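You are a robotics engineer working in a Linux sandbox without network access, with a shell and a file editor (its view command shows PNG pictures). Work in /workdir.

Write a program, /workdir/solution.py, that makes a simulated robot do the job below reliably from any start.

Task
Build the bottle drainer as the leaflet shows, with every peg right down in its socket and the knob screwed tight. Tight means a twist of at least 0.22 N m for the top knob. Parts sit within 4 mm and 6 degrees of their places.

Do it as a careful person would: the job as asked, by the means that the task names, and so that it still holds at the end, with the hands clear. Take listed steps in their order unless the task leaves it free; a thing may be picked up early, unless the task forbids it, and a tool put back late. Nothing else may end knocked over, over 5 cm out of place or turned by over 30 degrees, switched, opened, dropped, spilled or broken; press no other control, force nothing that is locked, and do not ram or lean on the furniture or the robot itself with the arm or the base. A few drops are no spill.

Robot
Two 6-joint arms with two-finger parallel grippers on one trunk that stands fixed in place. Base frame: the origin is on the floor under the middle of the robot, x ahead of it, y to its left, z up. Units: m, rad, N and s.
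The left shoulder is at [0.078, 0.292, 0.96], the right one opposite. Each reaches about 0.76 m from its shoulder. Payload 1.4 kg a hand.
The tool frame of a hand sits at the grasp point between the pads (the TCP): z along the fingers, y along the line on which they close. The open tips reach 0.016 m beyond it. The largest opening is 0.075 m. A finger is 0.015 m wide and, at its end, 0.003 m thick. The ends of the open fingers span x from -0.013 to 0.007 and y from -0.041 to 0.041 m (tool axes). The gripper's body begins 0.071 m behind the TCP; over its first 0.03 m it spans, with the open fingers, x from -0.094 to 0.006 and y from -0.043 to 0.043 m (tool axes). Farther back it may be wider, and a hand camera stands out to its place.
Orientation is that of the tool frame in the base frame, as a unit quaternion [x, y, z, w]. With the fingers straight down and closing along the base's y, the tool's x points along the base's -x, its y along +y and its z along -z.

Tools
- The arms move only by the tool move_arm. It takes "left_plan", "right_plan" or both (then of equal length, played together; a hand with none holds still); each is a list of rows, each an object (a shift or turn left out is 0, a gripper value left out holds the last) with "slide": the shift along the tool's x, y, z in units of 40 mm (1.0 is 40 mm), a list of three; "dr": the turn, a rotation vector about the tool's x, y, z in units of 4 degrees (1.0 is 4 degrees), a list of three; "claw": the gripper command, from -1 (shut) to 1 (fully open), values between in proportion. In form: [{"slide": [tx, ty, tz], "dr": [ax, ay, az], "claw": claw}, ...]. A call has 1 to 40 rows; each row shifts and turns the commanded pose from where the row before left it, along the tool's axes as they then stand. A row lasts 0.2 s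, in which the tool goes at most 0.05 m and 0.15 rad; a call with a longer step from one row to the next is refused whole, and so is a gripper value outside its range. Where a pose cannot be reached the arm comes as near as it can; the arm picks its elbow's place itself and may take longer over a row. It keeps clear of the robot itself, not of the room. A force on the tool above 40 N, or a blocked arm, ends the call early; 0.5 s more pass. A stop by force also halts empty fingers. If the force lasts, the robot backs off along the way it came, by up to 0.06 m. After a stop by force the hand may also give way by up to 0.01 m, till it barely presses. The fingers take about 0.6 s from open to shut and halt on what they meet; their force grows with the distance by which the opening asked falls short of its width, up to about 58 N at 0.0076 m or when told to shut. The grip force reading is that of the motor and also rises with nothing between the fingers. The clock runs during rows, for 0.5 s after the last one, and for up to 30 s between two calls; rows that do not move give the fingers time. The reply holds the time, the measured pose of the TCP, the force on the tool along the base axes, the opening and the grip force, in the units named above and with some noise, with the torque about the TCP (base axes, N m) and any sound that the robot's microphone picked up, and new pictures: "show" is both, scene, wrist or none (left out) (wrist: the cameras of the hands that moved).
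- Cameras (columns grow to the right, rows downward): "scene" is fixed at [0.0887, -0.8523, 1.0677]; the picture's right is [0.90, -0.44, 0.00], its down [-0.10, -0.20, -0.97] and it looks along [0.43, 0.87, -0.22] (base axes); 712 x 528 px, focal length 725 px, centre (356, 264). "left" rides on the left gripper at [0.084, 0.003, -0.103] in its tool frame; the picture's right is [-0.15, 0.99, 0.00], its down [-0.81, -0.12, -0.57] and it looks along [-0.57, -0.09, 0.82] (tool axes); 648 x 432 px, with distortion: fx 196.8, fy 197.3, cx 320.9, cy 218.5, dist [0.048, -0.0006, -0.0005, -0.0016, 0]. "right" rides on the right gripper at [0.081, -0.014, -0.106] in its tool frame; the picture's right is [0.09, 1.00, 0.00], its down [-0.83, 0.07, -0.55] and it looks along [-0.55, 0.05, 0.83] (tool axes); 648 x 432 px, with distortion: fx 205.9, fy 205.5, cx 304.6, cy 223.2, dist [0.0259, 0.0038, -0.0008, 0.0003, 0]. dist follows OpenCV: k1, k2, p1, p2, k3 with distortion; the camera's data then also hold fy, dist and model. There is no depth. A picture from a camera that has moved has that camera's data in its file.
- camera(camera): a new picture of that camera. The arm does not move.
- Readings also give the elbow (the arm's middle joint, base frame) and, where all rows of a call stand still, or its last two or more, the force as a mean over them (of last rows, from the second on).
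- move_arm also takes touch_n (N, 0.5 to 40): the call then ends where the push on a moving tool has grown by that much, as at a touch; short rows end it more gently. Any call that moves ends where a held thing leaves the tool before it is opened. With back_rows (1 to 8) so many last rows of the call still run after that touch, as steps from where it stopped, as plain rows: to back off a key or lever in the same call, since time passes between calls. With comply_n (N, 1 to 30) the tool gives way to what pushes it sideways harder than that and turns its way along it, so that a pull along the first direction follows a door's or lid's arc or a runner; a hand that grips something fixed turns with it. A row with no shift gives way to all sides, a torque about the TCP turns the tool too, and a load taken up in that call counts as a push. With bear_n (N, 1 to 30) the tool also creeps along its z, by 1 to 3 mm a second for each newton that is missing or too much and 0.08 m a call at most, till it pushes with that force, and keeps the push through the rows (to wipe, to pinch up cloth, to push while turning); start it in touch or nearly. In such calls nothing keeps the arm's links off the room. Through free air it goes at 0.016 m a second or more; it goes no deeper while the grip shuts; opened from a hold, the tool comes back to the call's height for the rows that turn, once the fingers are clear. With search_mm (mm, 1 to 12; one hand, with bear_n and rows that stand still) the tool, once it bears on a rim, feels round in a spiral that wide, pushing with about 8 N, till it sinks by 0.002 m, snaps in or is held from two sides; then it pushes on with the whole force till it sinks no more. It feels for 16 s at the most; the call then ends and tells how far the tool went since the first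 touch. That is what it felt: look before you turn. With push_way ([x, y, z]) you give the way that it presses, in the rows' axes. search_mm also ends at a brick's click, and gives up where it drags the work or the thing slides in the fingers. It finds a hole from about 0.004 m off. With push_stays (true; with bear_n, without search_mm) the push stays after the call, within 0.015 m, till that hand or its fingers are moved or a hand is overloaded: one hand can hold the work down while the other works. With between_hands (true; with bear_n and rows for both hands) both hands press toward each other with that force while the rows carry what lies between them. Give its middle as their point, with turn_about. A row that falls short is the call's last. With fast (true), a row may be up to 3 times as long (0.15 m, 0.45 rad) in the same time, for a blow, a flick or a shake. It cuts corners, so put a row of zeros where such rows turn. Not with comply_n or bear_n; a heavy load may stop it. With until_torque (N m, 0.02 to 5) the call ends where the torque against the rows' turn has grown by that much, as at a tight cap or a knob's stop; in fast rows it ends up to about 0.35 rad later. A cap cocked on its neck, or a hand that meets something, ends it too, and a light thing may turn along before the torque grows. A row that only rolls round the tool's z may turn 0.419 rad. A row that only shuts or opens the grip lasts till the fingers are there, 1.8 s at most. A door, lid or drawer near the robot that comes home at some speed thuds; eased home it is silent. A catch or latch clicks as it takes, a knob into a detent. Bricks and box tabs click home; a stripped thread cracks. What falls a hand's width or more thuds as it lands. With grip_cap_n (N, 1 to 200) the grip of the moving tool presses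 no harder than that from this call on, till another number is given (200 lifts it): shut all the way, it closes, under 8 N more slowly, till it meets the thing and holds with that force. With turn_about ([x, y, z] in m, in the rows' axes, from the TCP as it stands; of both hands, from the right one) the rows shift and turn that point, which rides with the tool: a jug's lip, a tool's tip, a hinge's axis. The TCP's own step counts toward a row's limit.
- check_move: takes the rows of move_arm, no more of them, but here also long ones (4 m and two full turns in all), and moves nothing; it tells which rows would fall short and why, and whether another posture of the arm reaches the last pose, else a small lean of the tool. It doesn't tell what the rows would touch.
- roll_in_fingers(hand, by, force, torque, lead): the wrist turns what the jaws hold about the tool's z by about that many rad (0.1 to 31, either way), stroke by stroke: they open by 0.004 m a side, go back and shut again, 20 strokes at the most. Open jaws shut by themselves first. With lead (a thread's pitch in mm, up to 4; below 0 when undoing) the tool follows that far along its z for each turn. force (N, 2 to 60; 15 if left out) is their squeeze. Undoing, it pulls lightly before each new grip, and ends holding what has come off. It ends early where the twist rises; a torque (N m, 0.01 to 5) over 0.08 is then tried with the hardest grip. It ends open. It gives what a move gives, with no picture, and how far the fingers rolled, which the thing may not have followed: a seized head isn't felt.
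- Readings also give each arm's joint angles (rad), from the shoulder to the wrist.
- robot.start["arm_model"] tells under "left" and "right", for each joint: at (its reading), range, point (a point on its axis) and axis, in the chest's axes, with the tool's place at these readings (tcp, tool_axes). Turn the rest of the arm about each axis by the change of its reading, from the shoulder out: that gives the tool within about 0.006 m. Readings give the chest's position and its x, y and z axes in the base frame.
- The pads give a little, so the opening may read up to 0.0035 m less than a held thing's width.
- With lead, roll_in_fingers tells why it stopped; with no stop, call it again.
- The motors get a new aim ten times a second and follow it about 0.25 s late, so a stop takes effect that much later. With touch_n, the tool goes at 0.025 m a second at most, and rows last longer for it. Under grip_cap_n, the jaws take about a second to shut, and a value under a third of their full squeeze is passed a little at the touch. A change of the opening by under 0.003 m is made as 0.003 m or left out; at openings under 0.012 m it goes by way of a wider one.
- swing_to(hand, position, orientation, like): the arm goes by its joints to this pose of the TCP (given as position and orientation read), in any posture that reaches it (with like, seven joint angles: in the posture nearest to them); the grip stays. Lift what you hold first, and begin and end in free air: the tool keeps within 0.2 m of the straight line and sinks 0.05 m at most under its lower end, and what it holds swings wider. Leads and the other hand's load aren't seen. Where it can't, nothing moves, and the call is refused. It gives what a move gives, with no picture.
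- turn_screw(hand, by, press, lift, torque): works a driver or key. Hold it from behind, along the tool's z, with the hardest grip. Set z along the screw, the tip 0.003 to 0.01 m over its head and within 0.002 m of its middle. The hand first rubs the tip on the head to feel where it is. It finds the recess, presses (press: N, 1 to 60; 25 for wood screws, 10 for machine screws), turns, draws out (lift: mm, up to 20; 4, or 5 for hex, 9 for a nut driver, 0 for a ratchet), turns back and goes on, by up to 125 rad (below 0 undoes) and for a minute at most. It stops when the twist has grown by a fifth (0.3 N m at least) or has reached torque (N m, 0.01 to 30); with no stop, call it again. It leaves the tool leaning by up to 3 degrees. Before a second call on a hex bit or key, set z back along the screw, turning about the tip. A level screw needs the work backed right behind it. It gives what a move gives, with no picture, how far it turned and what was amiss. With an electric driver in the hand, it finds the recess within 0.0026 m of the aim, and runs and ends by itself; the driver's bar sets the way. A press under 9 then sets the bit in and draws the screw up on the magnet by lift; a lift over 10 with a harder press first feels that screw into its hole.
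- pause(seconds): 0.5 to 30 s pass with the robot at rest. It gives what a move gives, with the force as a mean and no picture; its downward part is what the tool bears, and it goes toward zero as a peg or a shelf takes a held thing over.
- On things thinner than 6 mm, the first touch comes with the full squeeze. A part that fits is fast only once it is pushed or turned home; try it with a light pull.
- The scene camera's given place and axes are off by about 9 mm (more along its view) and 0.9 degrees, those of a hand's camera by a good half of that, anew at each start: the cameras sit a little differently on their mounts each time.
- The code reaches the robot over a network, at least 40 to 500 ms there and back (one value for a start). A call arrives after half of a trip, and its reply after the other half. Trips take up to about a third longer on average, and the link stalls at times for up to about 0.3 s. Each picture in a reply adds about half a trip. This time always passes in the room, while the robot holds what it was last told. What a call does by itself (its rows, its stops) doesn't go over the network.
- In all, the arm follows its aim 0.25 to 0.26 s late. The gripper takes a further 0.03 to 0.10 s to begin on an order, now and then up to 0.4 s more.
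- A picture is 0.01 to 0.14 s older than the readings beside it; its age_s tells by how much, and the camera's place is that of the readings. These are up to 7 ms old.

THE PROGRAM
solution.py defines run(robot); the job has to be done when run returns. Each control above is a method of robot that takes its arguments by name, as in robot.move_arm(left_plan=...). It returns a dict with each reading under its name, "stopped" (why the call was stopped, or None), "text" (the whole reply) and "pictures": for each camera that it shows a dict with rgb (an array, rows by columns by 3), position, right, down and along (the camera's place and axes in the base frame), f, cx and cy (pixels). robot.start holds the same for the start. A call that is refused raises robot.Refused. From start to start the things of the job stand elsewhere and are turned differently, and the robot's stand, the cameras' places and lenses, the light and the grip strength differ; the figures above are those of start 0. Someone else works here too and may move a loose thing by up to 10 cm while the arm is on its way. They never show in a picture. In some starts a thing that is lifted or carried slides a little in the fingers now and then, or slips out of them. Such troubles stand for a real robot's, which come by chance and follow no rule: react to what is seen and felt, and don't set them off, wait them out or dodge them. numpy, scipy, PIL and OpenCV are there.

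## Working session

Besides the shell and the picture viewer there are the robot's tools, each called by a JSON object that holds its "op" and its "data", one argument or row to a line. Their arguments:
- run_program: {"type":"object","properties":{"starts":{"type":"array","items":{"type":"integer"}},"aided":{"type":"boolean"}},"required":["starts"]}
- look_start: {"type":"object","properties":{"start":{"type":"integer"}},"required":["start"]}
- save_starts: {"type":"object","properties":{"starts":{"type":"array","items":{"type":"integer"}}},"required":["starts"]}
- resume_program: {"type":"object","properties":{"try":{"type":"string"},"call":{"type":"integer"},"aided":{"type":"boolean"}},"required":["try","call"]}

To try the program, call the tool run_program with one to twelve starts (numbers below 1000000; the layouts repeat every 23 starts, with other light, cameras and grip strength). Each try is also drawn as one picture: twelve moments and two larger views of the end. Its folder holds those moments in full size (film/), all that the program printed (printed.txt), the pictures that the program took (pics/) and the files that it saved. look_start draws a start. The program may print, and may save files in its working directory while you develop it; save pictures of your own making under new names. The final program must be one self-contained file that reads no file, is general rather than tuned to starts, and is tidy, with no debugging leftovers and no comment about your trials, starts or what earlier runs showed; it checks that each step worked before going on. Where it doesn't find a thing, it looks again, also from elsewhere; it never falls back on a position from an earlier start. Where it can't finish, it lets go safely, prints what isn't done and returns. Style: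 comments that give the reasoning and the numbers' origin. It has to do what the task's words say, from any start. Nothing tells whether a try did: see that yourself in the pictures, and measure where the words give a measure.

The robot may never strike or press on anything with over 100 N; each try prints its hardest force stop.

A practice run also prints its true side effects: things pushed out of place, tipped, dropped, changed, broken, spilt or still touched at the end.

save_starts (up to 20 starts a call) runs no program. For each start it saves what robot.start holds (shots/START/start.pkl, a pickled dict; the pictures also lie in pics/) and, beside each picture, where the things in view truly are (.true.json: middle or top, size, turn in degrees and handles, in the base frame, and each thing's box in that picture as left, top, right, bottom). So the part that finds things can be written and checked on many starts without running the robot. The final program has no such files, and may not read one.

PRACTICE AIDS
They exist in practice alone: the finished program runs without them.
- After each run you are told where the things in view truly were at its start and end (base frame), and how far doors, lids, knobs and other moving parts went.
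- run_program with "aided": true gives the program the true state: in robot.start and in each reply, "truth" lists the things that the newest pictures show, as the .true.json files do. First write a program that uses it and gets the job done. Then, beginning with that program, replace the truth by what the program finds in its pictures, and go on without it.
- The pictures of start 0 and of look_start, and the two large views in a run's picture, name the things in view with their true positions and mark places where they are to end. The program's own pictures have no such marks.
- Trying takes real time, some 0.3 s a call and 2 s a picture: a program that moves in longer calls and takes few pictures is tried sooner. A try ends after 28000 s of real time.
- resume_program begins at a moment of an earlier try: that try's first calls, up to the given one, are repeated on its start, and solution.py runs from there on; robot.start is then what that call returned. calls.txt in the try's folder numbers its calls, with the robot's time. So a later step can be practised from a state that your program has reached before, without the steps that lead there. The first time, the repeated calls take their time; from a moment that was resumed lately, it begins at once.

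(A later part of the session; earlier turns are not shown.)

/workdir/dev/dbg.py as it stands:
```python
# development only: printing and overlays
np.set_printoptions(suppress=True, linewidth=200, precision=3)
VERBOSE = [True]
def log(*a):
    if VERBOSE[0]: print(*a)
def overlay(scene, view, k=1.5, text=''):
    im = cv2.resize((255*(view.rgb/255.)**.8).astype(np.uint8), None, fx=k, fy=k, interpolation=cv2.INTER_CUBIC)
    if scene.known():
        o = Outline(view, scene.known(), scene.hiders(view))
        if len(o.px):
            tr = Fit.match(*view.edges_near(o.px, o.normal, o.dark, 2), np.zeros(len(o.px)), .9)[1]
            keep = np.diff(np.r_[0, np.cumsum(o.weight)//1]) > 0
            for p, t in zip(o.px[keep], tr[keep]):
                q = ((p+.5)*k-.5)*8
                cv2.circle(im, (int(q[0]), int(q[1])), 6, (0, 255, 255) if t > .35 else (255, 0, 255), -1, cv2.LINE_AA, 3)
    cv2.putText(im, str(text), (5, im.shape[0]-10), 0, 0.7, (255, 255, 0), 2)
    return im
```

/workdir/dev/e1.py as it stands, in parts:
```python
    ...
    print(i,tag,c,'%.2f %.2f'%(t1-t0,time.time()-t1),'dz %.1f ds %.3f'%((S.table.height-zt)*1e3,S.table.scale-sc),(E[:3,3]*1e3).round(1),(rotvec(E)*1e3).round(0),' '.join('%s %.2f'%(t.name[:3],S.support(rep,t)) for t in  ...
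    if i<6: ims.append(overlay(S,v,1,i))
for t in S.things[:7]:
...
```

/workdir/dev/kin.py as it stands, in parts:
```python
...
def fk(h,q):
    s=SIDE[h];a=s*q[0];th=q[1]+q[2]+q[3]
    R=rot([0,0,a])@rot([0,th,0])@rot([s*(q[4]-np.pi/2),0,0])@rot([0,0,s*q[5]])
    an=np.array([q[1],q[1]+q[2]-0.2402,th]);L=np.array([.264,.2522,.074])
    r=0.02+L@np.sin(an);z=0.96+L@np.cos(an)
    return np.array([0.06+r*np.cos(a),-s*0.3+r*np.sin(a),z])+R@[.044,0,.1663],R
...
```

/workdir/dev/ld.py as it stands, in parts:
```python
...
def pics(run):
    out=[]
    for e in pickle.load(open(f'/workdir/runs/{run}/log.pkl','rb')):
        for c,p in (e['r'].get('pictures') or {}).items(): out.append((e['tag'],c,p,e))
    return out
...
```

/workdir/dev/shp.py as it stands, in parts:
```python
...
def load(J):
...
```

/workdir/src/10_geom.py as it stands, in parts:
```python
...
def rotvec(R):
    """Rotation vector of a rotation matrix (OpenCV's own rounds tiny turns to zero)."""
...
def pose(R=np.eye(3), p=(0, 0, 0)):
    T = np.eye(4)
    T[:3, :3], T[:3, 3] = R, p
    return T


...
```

View /workdir/start0/pics/000_scene.png

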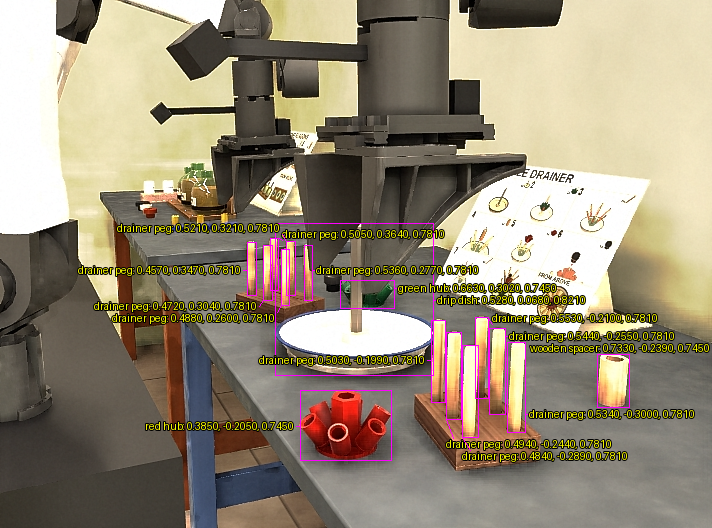

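View /workdir/dev/a.jpg

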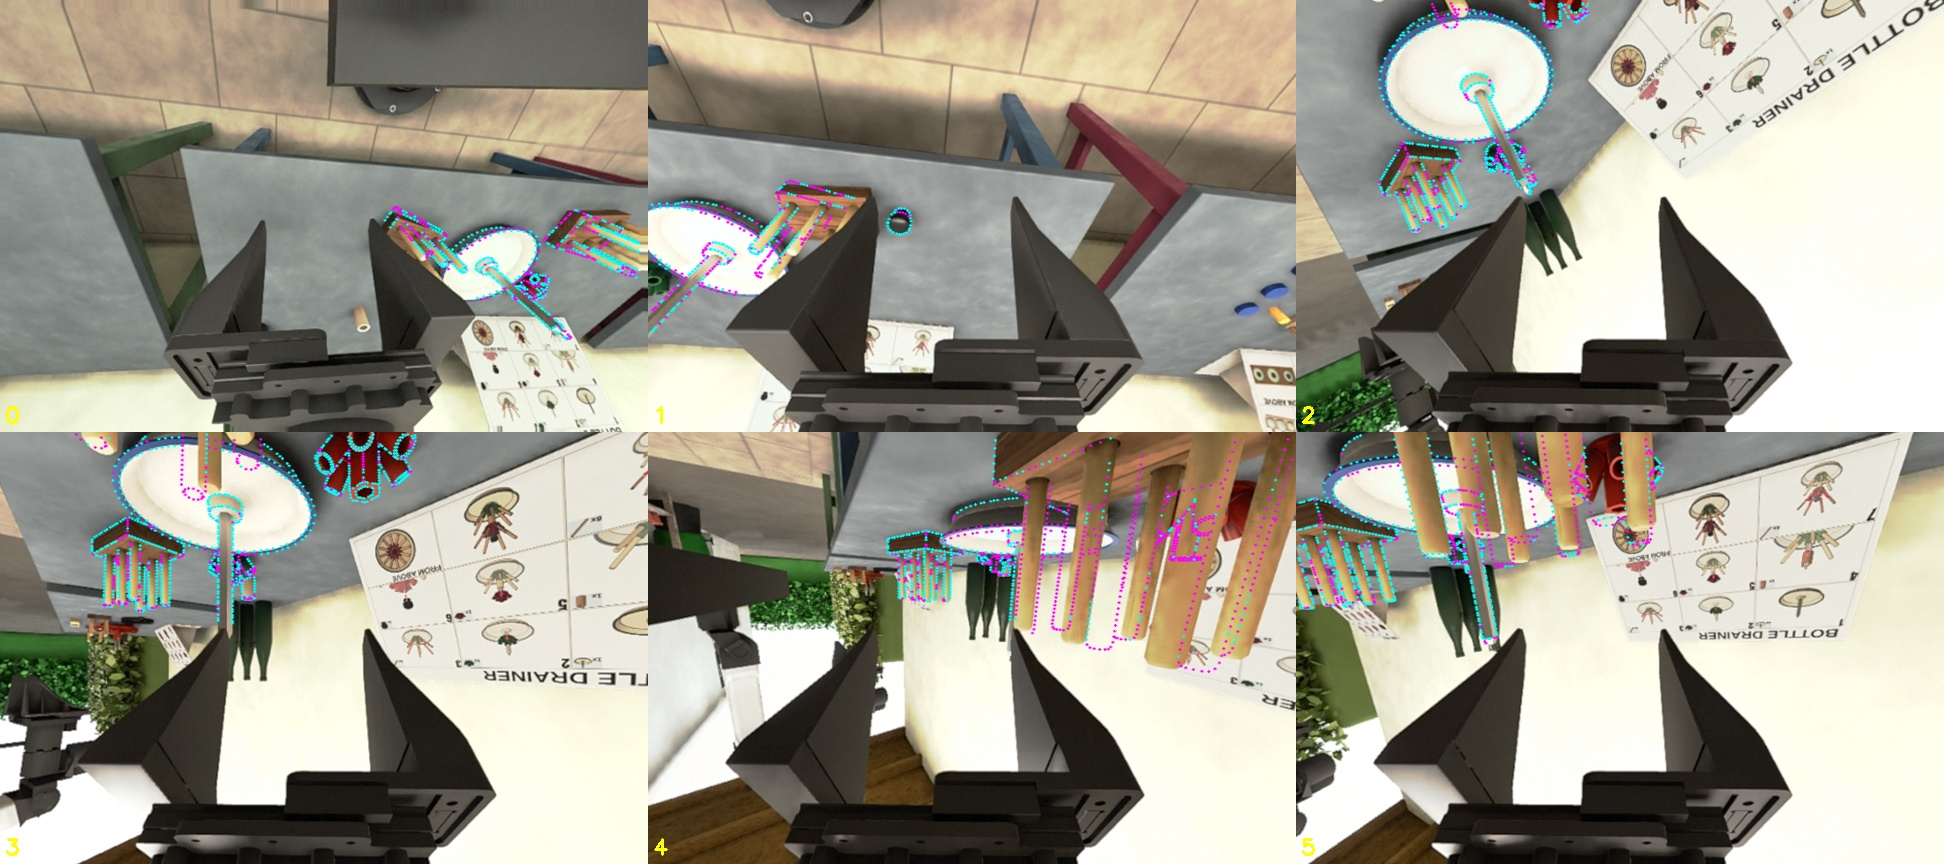

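View /workdir/dev/leaf.png

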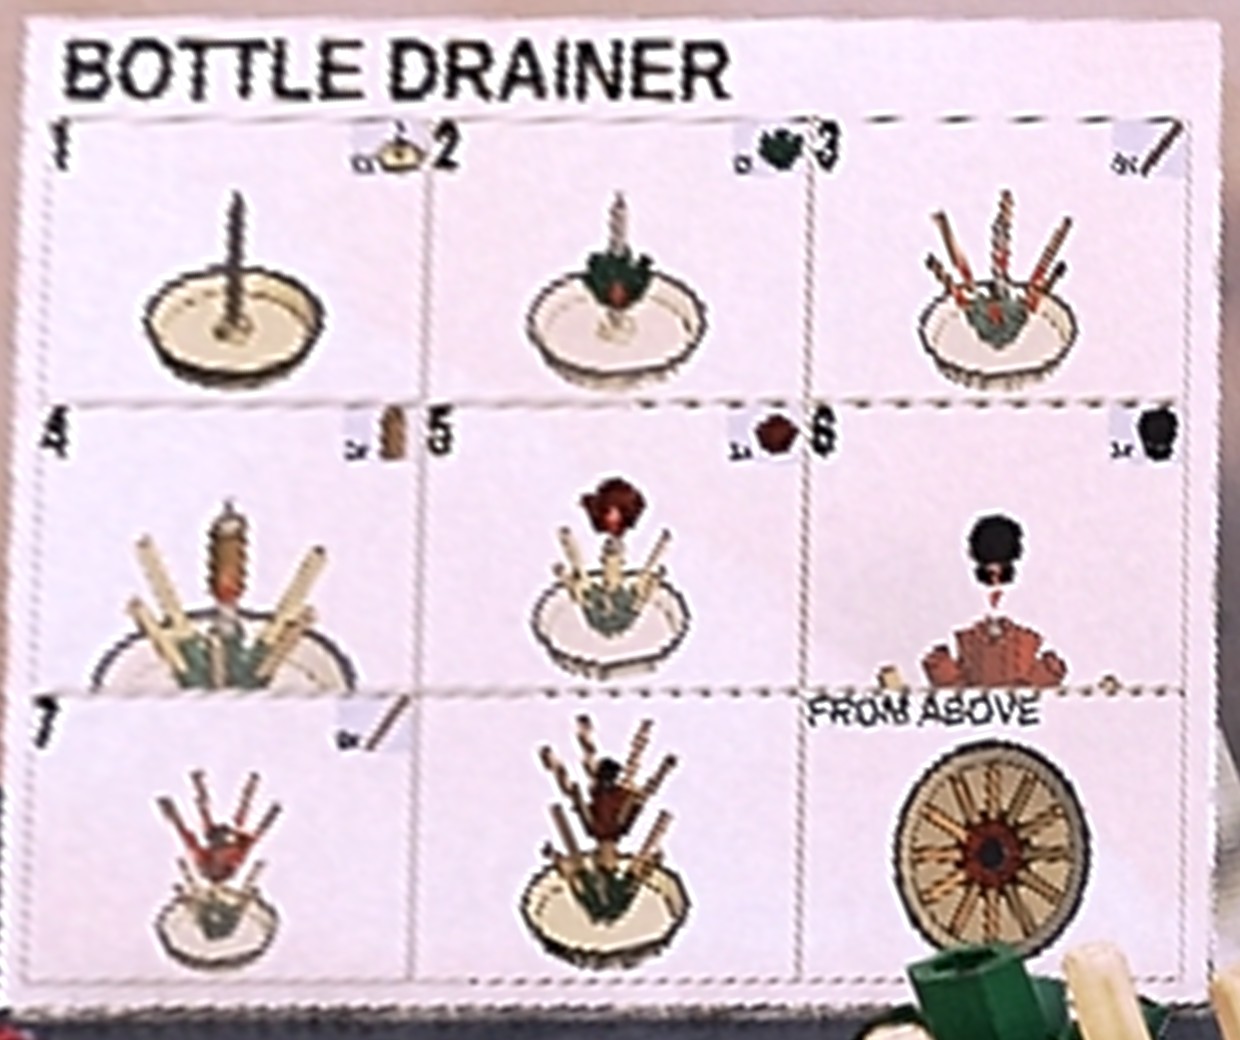

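```bash
cd /workdir/dev && export OMP_NUM_THREADS=1 && python e1.py 006_start2 2>&1 | cut -c1-200 | awk 'NR<50 || (NR>85 && NR<110)'; sed -n '/^def run/,$p' ../runs/006_start2/solution.py
```

```text
fingers 0.8813180238113507
   cand dish [0.578 0.018] 0.99 0.61 175.0 True
   cand dish [0.512 0.012] 0.65 0.23 196.0 True
   cand dish [0.578 0.078] 0.54 0.36 166.0 True
   cand dish [0.638 0.048] 0.52 0.38 141.0 True
   cand dish [ 0.566 -0.042] 0.51 0.33 174.0 True
   cand dish [0.878 0.252] 0.47 0.25 109.0 True
   cand rack [ 0.332 -0.708] 0.9 0.22 366.0 True
   cand rack [ 0.446 -0.198] 0.86 0.43 142.0 True
   cand rack [ 0.452 -0.192] 0.83 0.37 117.0 True
   cand rack [ 0.326 -0.714] 0.82 0.19 381.0 True
   cand rack [0.452 0.246] 0.78 0.59 228.0 True
   cand rack [0.512 0.39 ] 0.78 0.47 137.0 True
   cand rack [ 0.332 -0.714] 0.88 0.21 380.0 True
   cand rack [ 0.452 -0.192] 0.85 0.37 121.0 True
   cand rack [ 0.452 -0.192] 0.84 0.41 138.0 True
   cand rack [ 0.326 -0.714] 0.83 0.2 392.0 True
   cand rack [ 0.44  -0.216] 0.76 0.53 148.0 True
   cand rack [ 0.32  -0.696] 0.76 0.15 343.0 True
   cand red hub [0.632 0.186] 0.89 0.47 105.0 True
   cand red hub [0.638 0.18 ] 0.87 0.47 105.0 True
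   cand red hub [0.632 0.198] 0.85 0.46 105.0 True
   cand red hub [0.632 0.174] 0.81 0.47 105.0 True
   cand red hub [0.68  0.234] 0.58 0.22 89.0 True
   cand red hub [0.68  0.234] 0.56 0.22 90.0 True
   cand spacer [0.41 0.27] 0.65 0.3 48.0 True
   cand spacer [ 0.218 -0.576] 0.61 0.24 58.0 True
   cand spacer [0.818 0.228] 0.48 0.28 33.0 True
   cand spacer [ 0.224 -0.486] 0.46 0.27 49.0 True
   cand spacer [0.452 0.366] 0.43 0.65 9.0 False
   cand spacer [ 0.17  -0.396] 0.42 0.25 56.0 True
   cand knob [ 0.23 -0.54] 0.89 0.27 24.0 True
   cand knob [ 0.278 -0.114] 0.88 0.26 32.0 True
   cand knob [ 0.452 -0.102] 0.83 0.35 19.0 True
   cand knob [ 0.224 -0.606] 0.77 0.27 33.0 True
   cand knob [ 0.26 -0.69] 0.76 0.17 35.0 True
   cand knob [ 0.17  -0.342] 0.75 0.17 32.0 True
0 start right 0.08 3.32 dz 17.1 ds -0.028 [ 0.  0. -0.] [0. 0. 0.]  ['dish', 'rack', 'rack', 'red hub']
fingers 0.8804425669357918
   cand green hub [ 0.632 -0.21 ] 0.8 0.36 73.0 False
   cand green hub [ 0.62  -0.186] 0.76 0.24 83.0 True
   cand green hub [ 0.632 -0.21 ] 0.74 0.29 64.0 False
   cand green hub [ 0.626 -0.186] 0.74 0.38 76.0 False
   cand spacer [0.35  0.636] 0.78 0.28 71.0 True
   cand spacer [0.326 0.468] 0.58 0.24 69.0 True
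   cand spacer [0.53  0.684] 0.55 0.2 23.0 False
   cand spacer [0.284 0.084] 0.44 0.14 49.0 True
   cand spacer [0.29  0.162] 0.41 0.15 93.0 True
   cand knob [0.452 0.102] 0.81 0.37 25.0 True
20 dish left 0.44 0.00 dz 2.6 ds -0.001 [-0.2 -0.1  0. ] [-1. -1.  1.] dis 0.75 gre 0.54 red 0.63 spa 0.69 rac 0.21 rac 0.77 []
21 red hub left 0.09 0.00 dz 2.6 ds -0.001 [ 0.8 -1.3 -0.3] [2. 1. 2.] red 0.71 []
22 red hub left 0.08 0.00 dz 2.5 ds -0.001 [-0.3  0.6  0.3] [-2. -1.  2.] red 0.75 []
23 dish left 0.51 0.00 dz 2.4 ds -0.001 [ 0.8  0.3 -0.3] [-1.  5.  6.] dis 0.78 gre 0.61 red 0.54 spa 0.69 kno 0.11 rac 0.33 rac 0.78 []
24 dish left 0.47 0.00 dz 2.2 ds -0.001 [ 0.1  0.3 -0.1] [-1.  1.  1.] dis 0.66 gre 0.56 red 0.49 spa 0.54 rac 0.37 rac 0.75 []
25 dish left 0.48 0.00 dz 2.0 ds -0.000 [ 0.6 -1.1 -0.3] [5. 3. 2.] dis 0.76 gre 0.52 red 0.59 spa 0.61 rac 0.41 rac 0.74 []
26 dish left 0.45 0.00 dz 2.0 ds -0.000 [-0.6 -0.8  0.2] [ 5. -3. -0.] dis 0.70 gre 0.48 red 0.43 spa 0.51 rac 0.43 rac 0.74 []
27 dish left 0.47 0.00 dz 2.0 ds -0.000 [-0.5  0.4  0. ] [-1. -1.  0.] dis 0.72 gre 0.76 red 0.57 rac 0.38 rac 0.77 []
28 post left 0.19 0.00 dz 2.1 ds 0.000 [-2.4  0.3 -1.7] [-4. -6. -0.] dis 0.68 gre 0.58 spa 0.68 rac 0.75 []
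29 post back left 0.16 0.00 dz 2.2 ds -0.000 [-0.2 -1.5  0.6] [4. 1. 1.] dis 0.71 gre 0.54 spa 0.68 rac 0.77 []
30 post back left 0.15 0.00 dz 2.1 ds -0.000 [1.5 0.1 0.9] [1. 3. 0.] dis 0.66 gre 0.59 spa 0.69 rac 0.75 []
31 dish right 0.38 0.00 dz 2.0 ds -0.000 [ 9.8  0.1 -0.5] [10. 25.  2.] dis 0.77 gre 0.62 red 0.47 spa 0.39 kno 0.84 rac 0.40 []
32 rack right 0.19 0.00 dz 0.7 ds 0.000 [-2.1 -0.2  2. ] [-1. -1.  8.] dis 0.78 gre 0.62 spa 0.75 rac 0.81 []
33 post right 0.26 0.00 dz 0.9 ds 0.000 [ 1.2  2.  -0.1] [-3.  6.  3.] dis 0.77 red 0.56 kno 0.74 rac 0.35 []
34 post right 0.26 0.00 dz 1.0 ds 0.000 [ 1.8 -2.1  1. ] [  3.   6. -10.] dis 0.71 red 0.54 kno 0.06 rac 0.42 []
35 dish right 0.32 0.00 dz 3.3 ds 0.000 [-5.9  2.4  0.1] [  2. -13.  11.] dis 0.53 gre 0.14 spa 0.37 rac 0.66 rac 0.63 []
36 dish right 0.39 0.00 dz 2.9 ds 0.000 [ 2.  -1.4  0.4] [ 4.  7. -7.] dis 0.53 gre 0.64 red 0.60 spa 0.73 rac 0.79 rac 0.77 []
37 dish right 0.39 0.00 dz 2.6 ds 0.000 [ 1.2 -1.6  0.2] [ 3.  6. -5.] dis 0.54 gre 0.55 red 0.54 rac 0.45 rac 0.82 []
38 dish back right 0.41 0.00 dz 2.5 ds 0.000 [ 0.4  1.1 -0.7] [-3.  2. -1.] dis 0.53 gre 0.59 red 0.54 rac 0.44 rac 0.81 []
39 dish back right 0.39 0.00 dz 2.5 ds 0.000 [-0.4 -0.6  0.3] [ 2. -1.  2.] dis 0.55 gre 0.61 red 0.53 rac 0.44 rac 0.84 []
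40 dish right 0.38 0.00 dz 2.5 ds 0.000 [-0.2 -0.3  0.2] [ 1. -0. -0.] dis 0.58 gre 0.53 red 0.54 rac 0.38 rac 0.86 []
41 dish right 0.34 0.00 dz 2.5 ds 0.000 [ 0.1 -0.1  0.1] [-0.  1. -1.] dis 0.56 gre 0.53 red 0.53 rac 0.39 rac 0.85 []
42 dish right 0.19 0.00 dz 2.3 ds 0.000 [ 0.2  1.  -0.6] [-3.  2. -1.] dis 0.56 gre 0.55 red 0.58 spa 0.54 rac 0.81 []
43 dish right 0.15 0.00 dz 2.3 ds 0.000 [-0.3  0.3  0.1] [-1. -3. -0.] dis 0.70 gre 0.52 spa 0.52 rac 0.74 []
def run(robot):
    LOG.append(dict(tag='start',r=robot.start));rng=np.random.default_rng(int(robot.start['left_position'][0]*1e4))
    TT=robot.start['truth'];T={t['name']:t for t in TT}
    A={h:Arm(robot,h) for h in SIDE}
    zt=T['drip dish']['foot_top_z'][0]
    S=Shape()
    for t in TT:
        P=shift(t['centre'][:2]+[zt])
        if 'dish' in t['name']: S.rod(.125,0,.04,P);S.rod(.01,0,t['size'][2],P)
        else: S.rod(max(t['size'][:2])/2,0,t['foot_top_z'][1]-zt,P)
    S.box([.76,-1,0],[1.5,1,1.05]);S.box([.55,-1,0],[1.5,-.52,1.05])
    sol=S.placed(np.eye(4))
    P=np.array([t['centre'] for t in TT if 'peg' in t['name']])
    try:
        for h,a in A.items():
            p,R=fk(h,a.q);pc=robot.start['pictures'][h];a.cam=R.T@(pc['position']-p);a.hb=hand_balls(.075,a.cam)
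            a.home=ik(h,np.array([0.28,-SIDE[h]*0.42,1.0]),rz(-SIDE[h]*25)@ry(-10)@DOWN)
            a.joint(a.home,quiet=True,step=.12)
        a.snap('scene','scene')
        for h,a in A.items():
            ok=lambda q:clear(balls(a,q),sol,zt+.03)>0.02
            rack=P[P[:,1]*SIDE[h]<0].mean(0)
            tg=[('dish',np.array(T['drip dish']['centre'])-[0,0,.05],.22,.5)]*17+[('post',np.array(T['drip dish']['centre'])+[0,0,.08],.09,.14)]*2+[('rack',rack,.14,.2)]*2
            tg+=[(n,np.array(T[n]['centre']),.11,.16) for n in('green hub','red hub','wooden spacer') if T[n]['centre'][1]*SIDE[h]<0.1]*2
            Q=[]
            for n,c,d0,d1 in tg:
                az=np.degrees(np.arctan2(c[1]+SIDE[h]*0.3,c[0]-0.06))
                for i in range(3000):
                    R=rz(az+rng.uniform(-60,60))@rx(rng.uniform(-40,40))@ry(-rng.uniform(0,85))@DOWN
                    dr=rot([rng.uniform(-.5,.5),rng.uniform(-.35,-.15),0])@EZ
                    q=ik(h,c-R@(a.cam+dr*rng.uniform(d0,d1)),R,.06)
                    if q is not None and q[2]>.45 and ok(q): Q.append((n,q));break
            while Q:
                n,q=Q.pop(int(np.argmin([np.abs(q-a.q).sum() for n,q in Q])))
                rt=route(a.q,q,ok,rng)
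                if rt is None: continue
                for m in rt: a.joint(m,step=.12,quiet=True,hold=1)
                a.snap(n)
                if len(Q)%9==0:
                    for sg in(1,-1):
                        a.joint(q+sg*np.array([.03,-.04,.05,.05,.05,.05]),quiet=True);a.joint(q,quiet=True,hold=1);a.snap(n+' back')
            for m in route(a.q,a.home,ok,rng): a.joint(m,step=.12)
    finally: save()
```

```bash
cd /workdir/dev && export OMP_NUM_THREADS=1 && sed -i 's/if i<6: ims/if i in eval(sys.argv[2]): ims/' e1.py && python e1.py 006_start2 "(35,36,38,44,45,48)" 2>&1 | grep -v cand | cut -c1-160 | tail -32
```

```text
37 dish right 0.27 0.00 dz 2.6 ds 0.000 [ 1.2 -1.6  0.2] [ 3.  6. -5.] dis 0.54 gre 0.55 red 0.54 rac 0.45 rac 0.82 []
38 dish back right 0.28 0.00 dz 2.5 ds 0.000 [ 0.4  1.1 -0.7] [-3.  2. -1.] dis 0.53 gre 0.59 red 0.54 rac 0.44 rac 0.81 []
39 dish back right 0.27 0.00 dz 2.5 ds 0.000 [-0.4 -0.6  0.3] [ 2. -1.  2.] dis 0.55 gre 0.61 red 0.53 rac 0.44 rac 0.84 []
40 dish right 0.26 0.00 dz 2.5 ds 0.000 [-0.2 -0.3  0.2] [ 1. -0. -0.] dis 0.58 gre 0.53 red 0.54 rac 0.38 rac 0.86 []
41 dish right 0.23 0.00 dz 2.5 ds 0.000 [ 0.1 -0.1  0.1] [-0.  1. -1.] dis 0.56 gre 0.53 red 0.53 rac 0.39 rac 0.85 []
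42 dish right 0.13 0.00 dz 2.3 ds 0.000 [ 0.2  1.  -0.6] [-3.  2. -1.] dis 0.56 gre 0.55 red 0.58 spa 0.54 rac 0.81 []
43 dish right 0.11 0.00 dz 2.3 ds 0.000 [-0.3  0.3  0.1] [-1. -3. -0.] dis 0.70 gre 0.52 spa 0.52 rac 0.74 []
44 green hub right 0.05 0.00 dz 2.3 ds 0.000 [ 0.  0. -0.] [ 0.  0. -0.] rac 0.22 []
45 green hub right 0.02 0.00 dz 2.3 ds 0.000 [0. 0. 0.] [-0.  0.  0.]  []
46 dish right 0.02 0.00 dz 2.3 ds 0.000 [ 0.  0. -0.] [-0.  0. -0.]  []
47 dish right 0.02 0.00 dz 2.3 ds 0.000 [-0.  0.  0.] [-0. -0.  0.]  []
48 dish right 0.02 0.00 dz 2.3 ds 0.000 [-0.  0.  0.] [0. 0. 0.]  []
49 dish back right 0.02 0.00 dz 2.3 ds 0.000 [ 0. -0.  0.] [-0. -0. -0.]  []
50 dish back right 0.02 0.00 dz 2.3 ds 0.000 [ 0.  0. -0.] [ 0. -0. -0.]  []
51 dish right 0.02 0.00 dz 2.3 ds 0.000 [-0.  0. -0.] [-0. -0. -0.]  []
52 dish right 0.02 0.00 dz 2.3 ds 0.000 [ 0.  0. -0.] [ 0.  0. -0.]  []
53 rack right 0.02 0.00 dz 2.3 ds 0.000 [0. 0. 0.] [ 0. -0. -0.]  []
54 dish right 0.02 0.00 dz 2.3 ds 0.000 [-0. -0. -0.] [ 0.  0. -0.]  []
55 wooden spacer right 0.05 0.00 dz 2.3 ds 0.000 [0. 0. 0.] [-0.  0.  0.] rac 0.17 []
56 wooden spacer right 0.02 0.00 dz 2.3 ds 0.000 [0. 0. 0.] [-0.  0.  0.]  []
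57 dish right 0.02 0.00 dz 2.3 ds 0.000 [-0.  0. -0.] [-0. -0.  0.]  []
58 dish right 0.02 0.00 dz 2.3 ds 0.000 [-0.  0.  0.] [ 0.  0. -0.]  []
59 dish right 0.02 0.00 dz 2.3 ds 0.000 [0. 0. 0.] [-0. -0. -0.]  []
60 dish back right 0.02 0.00 dz 2.3 ds 0.000 [ 0. -0.  0.] [ 0. -0.  0.]  []
61 dish back right 0.02 0.00 dz 2.3 ds 0.000 [0. 0. 0.] [ 0. -0. -0.]  []
dish [0.549 0.005] [-7.179 -2.233] 3.8556240532114145
green hub [ 0.63  -0.209] [-8.43  -3.312] -0.12677556509817478
red hub [0.642 0.179] [-6.086 -3.098] -0.3317646462855919
spacer [ 0.714 -0.319] [-9.454 -4.872] 14.252498837421996
knob [0.462 0.361]
rack1 [0.465 0.238] [ 5.768 -8.05 ] -15.537769413612251
rack-1 [ 0.455 -0.227] [-8.923 -1.888] -1.1355787988112702
```

View /workdir/dev/a.jpg

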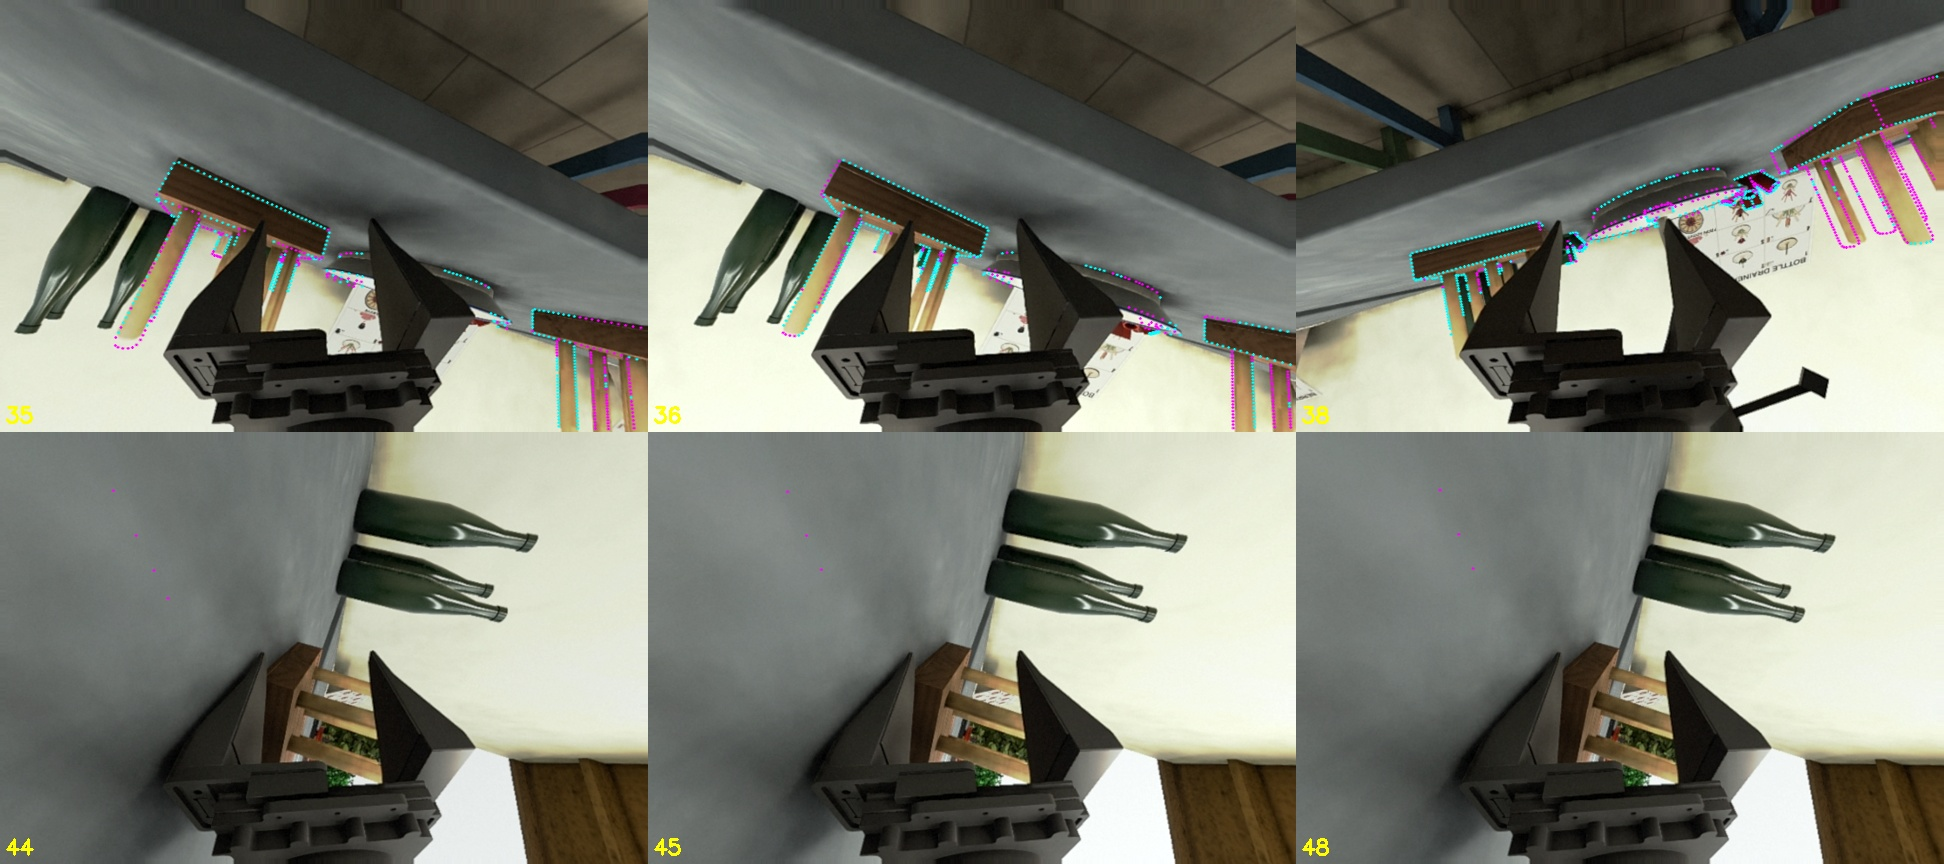

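```bash
cd /workdir/dev && export OMP_NUM_THREADS=1 && cat > t16.py <<'E'
from lib import *
L=pickle.load(open('../runs/009_start2/log.pkl','rb'))
E=[]
for e in L:
    r=e['r']
    for h,s in(('left',-1),('right',1)):
        q=np.delete(r[h+'_joint angles'],2);q2=np.round(q/DEG,1)*DEG
        T=fk(s,q2)
        E.append(np.r_[(T[:3,3]-r[h+'_position'])*1e3,(fk(s,q)[:3,3]-r[h+'_position'])*1e3,rotvec(T[:3,:3]@Rotation.from_quat(r[h+'_orientation']).as_matrix().T)*1e3])
E=np.array(E);print(E[::2].mean(0),E[1::2].mean(0),E.std(0))
r=L[3]['r'];print({k:v for k,v in r.items() if k not in('pictures','text')});print(r['text'])
for e in L[38:52]: print(e['tag'],e['r']['left_position'],e['r']['left_orientation'],e['r']['left_joint angles'],e['r']['left_finger_gap'])
P=pics('006_start3')
for t,c,p,e in P[3:12]:
    if c=='scene':continue
    r=e['r'];q=np.round(np.delete(r[c+'_joint angles'],2)/DEG,1)*DEG;T=fk(-1 if c=='left' else 1,q)
    M=inv(T)@pose(np.array([p[k] for k in('right','down','along')]).T,p['position'])
    print(c,M[:3,3]*1e3,rotvec(M)*1e3,p['position'],p['right'],p.get('age_s'))
print([e['r']['text'][:330] for e in L if e['tag'] in('touch','z-80')])
E
python t16.py
```

```text
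[-0.039  0.052  0.032 -0.048  0.045 -0.041  0.112 -0.02   0.39 ] [-0.065  0.02   0.002 -0.079  0.01  -0.017  0.055  0.114  0.025] [0.231 0.274 0.296 0.256 0.32  0.337 0.856 1.137 1.175]
{'stopped': None, 'time': 8.0, 'left_position': [0.5496, 0.2023, 0.9755], 'left_orientation': [0.122, 0.917, -0.046, 0.377], 'left_ft_force': [-1.8, 0.9, -1.7], 'left_ft_torque': [0.01, -0.1, 0.01], 'left_finger_gap': 0.0, 'left_grip_force': 44.2, 'left_joint angles': [0.185, 0.353, 0.0, 1.58, 0.431, 1.522, -0.059], 'left_elbow': [0.169, 0.2789, 1.2081], 'right_position': [0.4867, -0.2097, 0.9453], 'right_orientation': [-0.247, 0.937, 0.065, 0.24], 'right_ft_force': [1.6, 0.2, -1.0], 'right_ft_torque': [-0.01, -0.06, -0.05], 'right_finger_gap': 0.0, 'right_grip_force': 41.2, 'right_joint angles': [0.176, 0.358, 0.0, 1.569, 0.737, 1.407, -0.3], 'right_elbow': [0.171, -0.2799, 1.2069], "left joints allow a turn about the tool's z of": [1.92, -2.094], "right joints allow a turn about the tool's z of": [2.443, -1.745], 'chest position': [-0.0001, -0.0, 0.9602], 'chest axes': [[1.0, 0.0, 0.0], [0.0, 1.0, 0.0], [0.0, 0.0, 1.0]]}
time: 8.0
left_position: [0.5496, 0.2023, 0.9755]
left_orientation: [0.122, 0.917, -0.046, 0.377]
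left_ft_force: [-1.8, 0.9, -1.7]
left_ft_torque: [0.01, -0.1, 0.01]
left_finger_gap: 0.0
left_grip_force: 44.2
left_joint angles: [0.185, 0.353, 0.0, 1.58, 0.431, 1.522, -0.059]
left_elbow: [0.169, 0.2789, 1.2081]
right_position: [0.4867, -0.2097, 0.9453]
right_orientation: [-0.247, 0.937, 0.065, 0.24]
right_ft_force: [1.6, 0.2, -1.0]
right_ft_torque: [-0.01, -0.06, -0.05]
right_finger_gap: 0.0
right_grip_force: 41.2
right_joint angles: [0.176, 0.358, 0.0, 1.569, 0.737, 1.407, -0.3]
right_elbow: [0.171, -0.2799, 1.2069]
left joints allow a turn about the tool's z of: [1.92, -2.094]
right joints allow a turn about the tool's z of: [2.443, -1.745]
chest position: [-0.0001, -0.0, 0.9602]
chest axes: [[1.0, 0.0, 0.0], [0.0, 1.0, 0.0], [0.0, 0.0, 1.0]]
dith1 [0.5507, 0.1991, 0.9515] [0.121, 0.916, -0.049, 0.379] [0.19, 0.372, 0.0, 1.653, 0.335, 1.522, -0.052] 0.0
dith1 [0.5493, 0.2, 0.9512] [0.122, 0.917, -0.05, 0.377] [0.188, 0.37, 0.0, 1.653, 0.34, 1.52, -0.052] 0.0
dith1 [0.5492, 0.1998, 0.9515] [0.121, 0.917, -0.05, 0.377] [0.19, 0.368, 0.0, 1.655, 0.339, 1.52, -0.051] 0.0
dith1 [0.5485, 0.1994, 0.952] [0.12, 0.918, -0.049, 0.376] [0.192, 0.368, 0.0, 1.653, 0.346, 1.522, -0.051] 0.0
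dith1 [0.5486, 0.1996, 0.9531] [0.12, 0.917, -0.049, 0.377] [0.19, 0.365, 0.0, 1.653, 0.346, 1.524, -0.051] 0.0
dith1.5 [0.5495, 0.1993, 0.949] [0.123, 0.917, -0.049, 0.377] [0.19, 0.372, 0.0, 1.66, 0.332, 1.52, -0.054] 0.0
dith1.5 [0.5476, 0.199, 0.9483] [0.122, 0.918, -0.049, 0.375] [0.192, 0.37, 0.0, 1.663, 0.335, 1.522, -0.052] 0.0
dith1.5 [0.5491, 0.2003, 0.951] [0.121, 0.917, -0.049, 0.377] [0.188, 0.368, 0.0, 1.655, 0.339, 1.52, -0.052] 0.0
dith1.5 [0.5497, 0.1996, 0.952] [0.119, 0.918, -0.05, 0.376] [0.188, 0.37, 0.0, 1.649, 0.344, 1.518, -0.049] 0.0
dith1.5 [0.55, 0.2, 0.9527] [0.123, 0.917, -0.05, 0.377] [0.188, 0.372, 0.0, 1.646, 0.346, 1.518, -0.056] 0.0
dith1.5 [0.5487, 0.1992, 0.9527] [0.121, 0.918, -0.05, 0.375] [0.19, 0.37, 0.0, 1.644, 0.354, 1.518, -0.051] 0.0
swing [0.5496, 0.2004, 0.988] [0.121, 0.92, -0.05, 0.369] [0.187, 0.363, 0.0, 1.504, 0.511, 1.517, -0.052] 0.0
swing [0.5502, 0.2006, 0.9888] [0.121, 0.92, -0.051, 0.369] [0.187, 0.365, 0.0, 1.503, 0.511, 1.517, -0.052] 0.0
up [0.5494, 0.2003, 0.9746] [0.121, 0.919, -0.05, 0.373] [0.188, 0.361, 0.0, 1.566, 0.445, 1.517, -0.052] 0.0
left [  82.617    6.533 -105.393] [-552.997 -571.002 1673.093] [0.24  0.043 0.971] [0.827 0.558 0.069] 0.027
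left [  82.656    5.749 -105.036] [-551.496 -572.524 1672.755] [0.173 0.024 0.922] [0.85  0.176 0.497] 0.028
left [  82.473    5.381 -105.495] [-554.035 -573.479 1672.078] [0.261 0.021 0.965] [0.728 0.492 0.478] 0.036
left [  82.717    5.915 -105.043] [-552.562 -570.681 1672.289] [0.265 0.077 1.029] [ 0.902 -0.041  0.43 ] 0.05
left [  82.632    5.809 -105.028] [-551.753 -572.725 1671.692] [0.314 0.02  1.052] [ 0.746 -0.095  0.659] 0.054
left [  82.438    5.828 -105.309] [-553.206 -572.201 1671.528] [ 0.394 -0.051  0.962] [ 0.733 -0.144  0.665] 0.041
left [  82.482    5.9   -105.253] [-552.938 -571.935 1672.267] [ 0.276 -0.135  0.951] [ 0.251  0.965 -0.075] 0.029
left [  82.267    6.216 -104.704] [-554.507 -570.766 1672.591] [ 0.274 -0.132  0.951] [ 0.233  0.971 -0.059] 0.034
['time: 121.1\nleft_position: [0.5302, 0.5005, 0.7329]\nleft_orientation: [-0.234, 0.903, 0.087, 0.349]\nleft_ft_force: [-0.5, -1.0, 1.4]\nleft_ft_torque: [0.0, 0.08, 0.0]\nleft_finger_gap: 0.0\nleft_grip_force: 0.1\nleft_joint angles: [-0.387, 0.857, 0.0, 1.82, -0.269, 1.646, 0.093]\nleft_elbow: [0.263, 0.3829, 1.133]\nright_position: [0.', 'time: 135.6\nleft_position: [0.532, 0.502, 0.7577]\nleft_orientation: [-0.235, 0.901, 0.088, 0.354]\nleft_ft_force: [-0.9, -1.2, 1.8]\nleft_ft_torque: [-0.01, 0.02, -0.01]\nleft_finger_gap: 0.0\nleft_grip_force: 0.0\nleft_joint angles: [-0.387, 0.791, 0.0, 1.824, -0.218, 1.644, 0.093]\nleft_elbow: [0.2519, 0.3788, 1.146]\nright_position:']
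```

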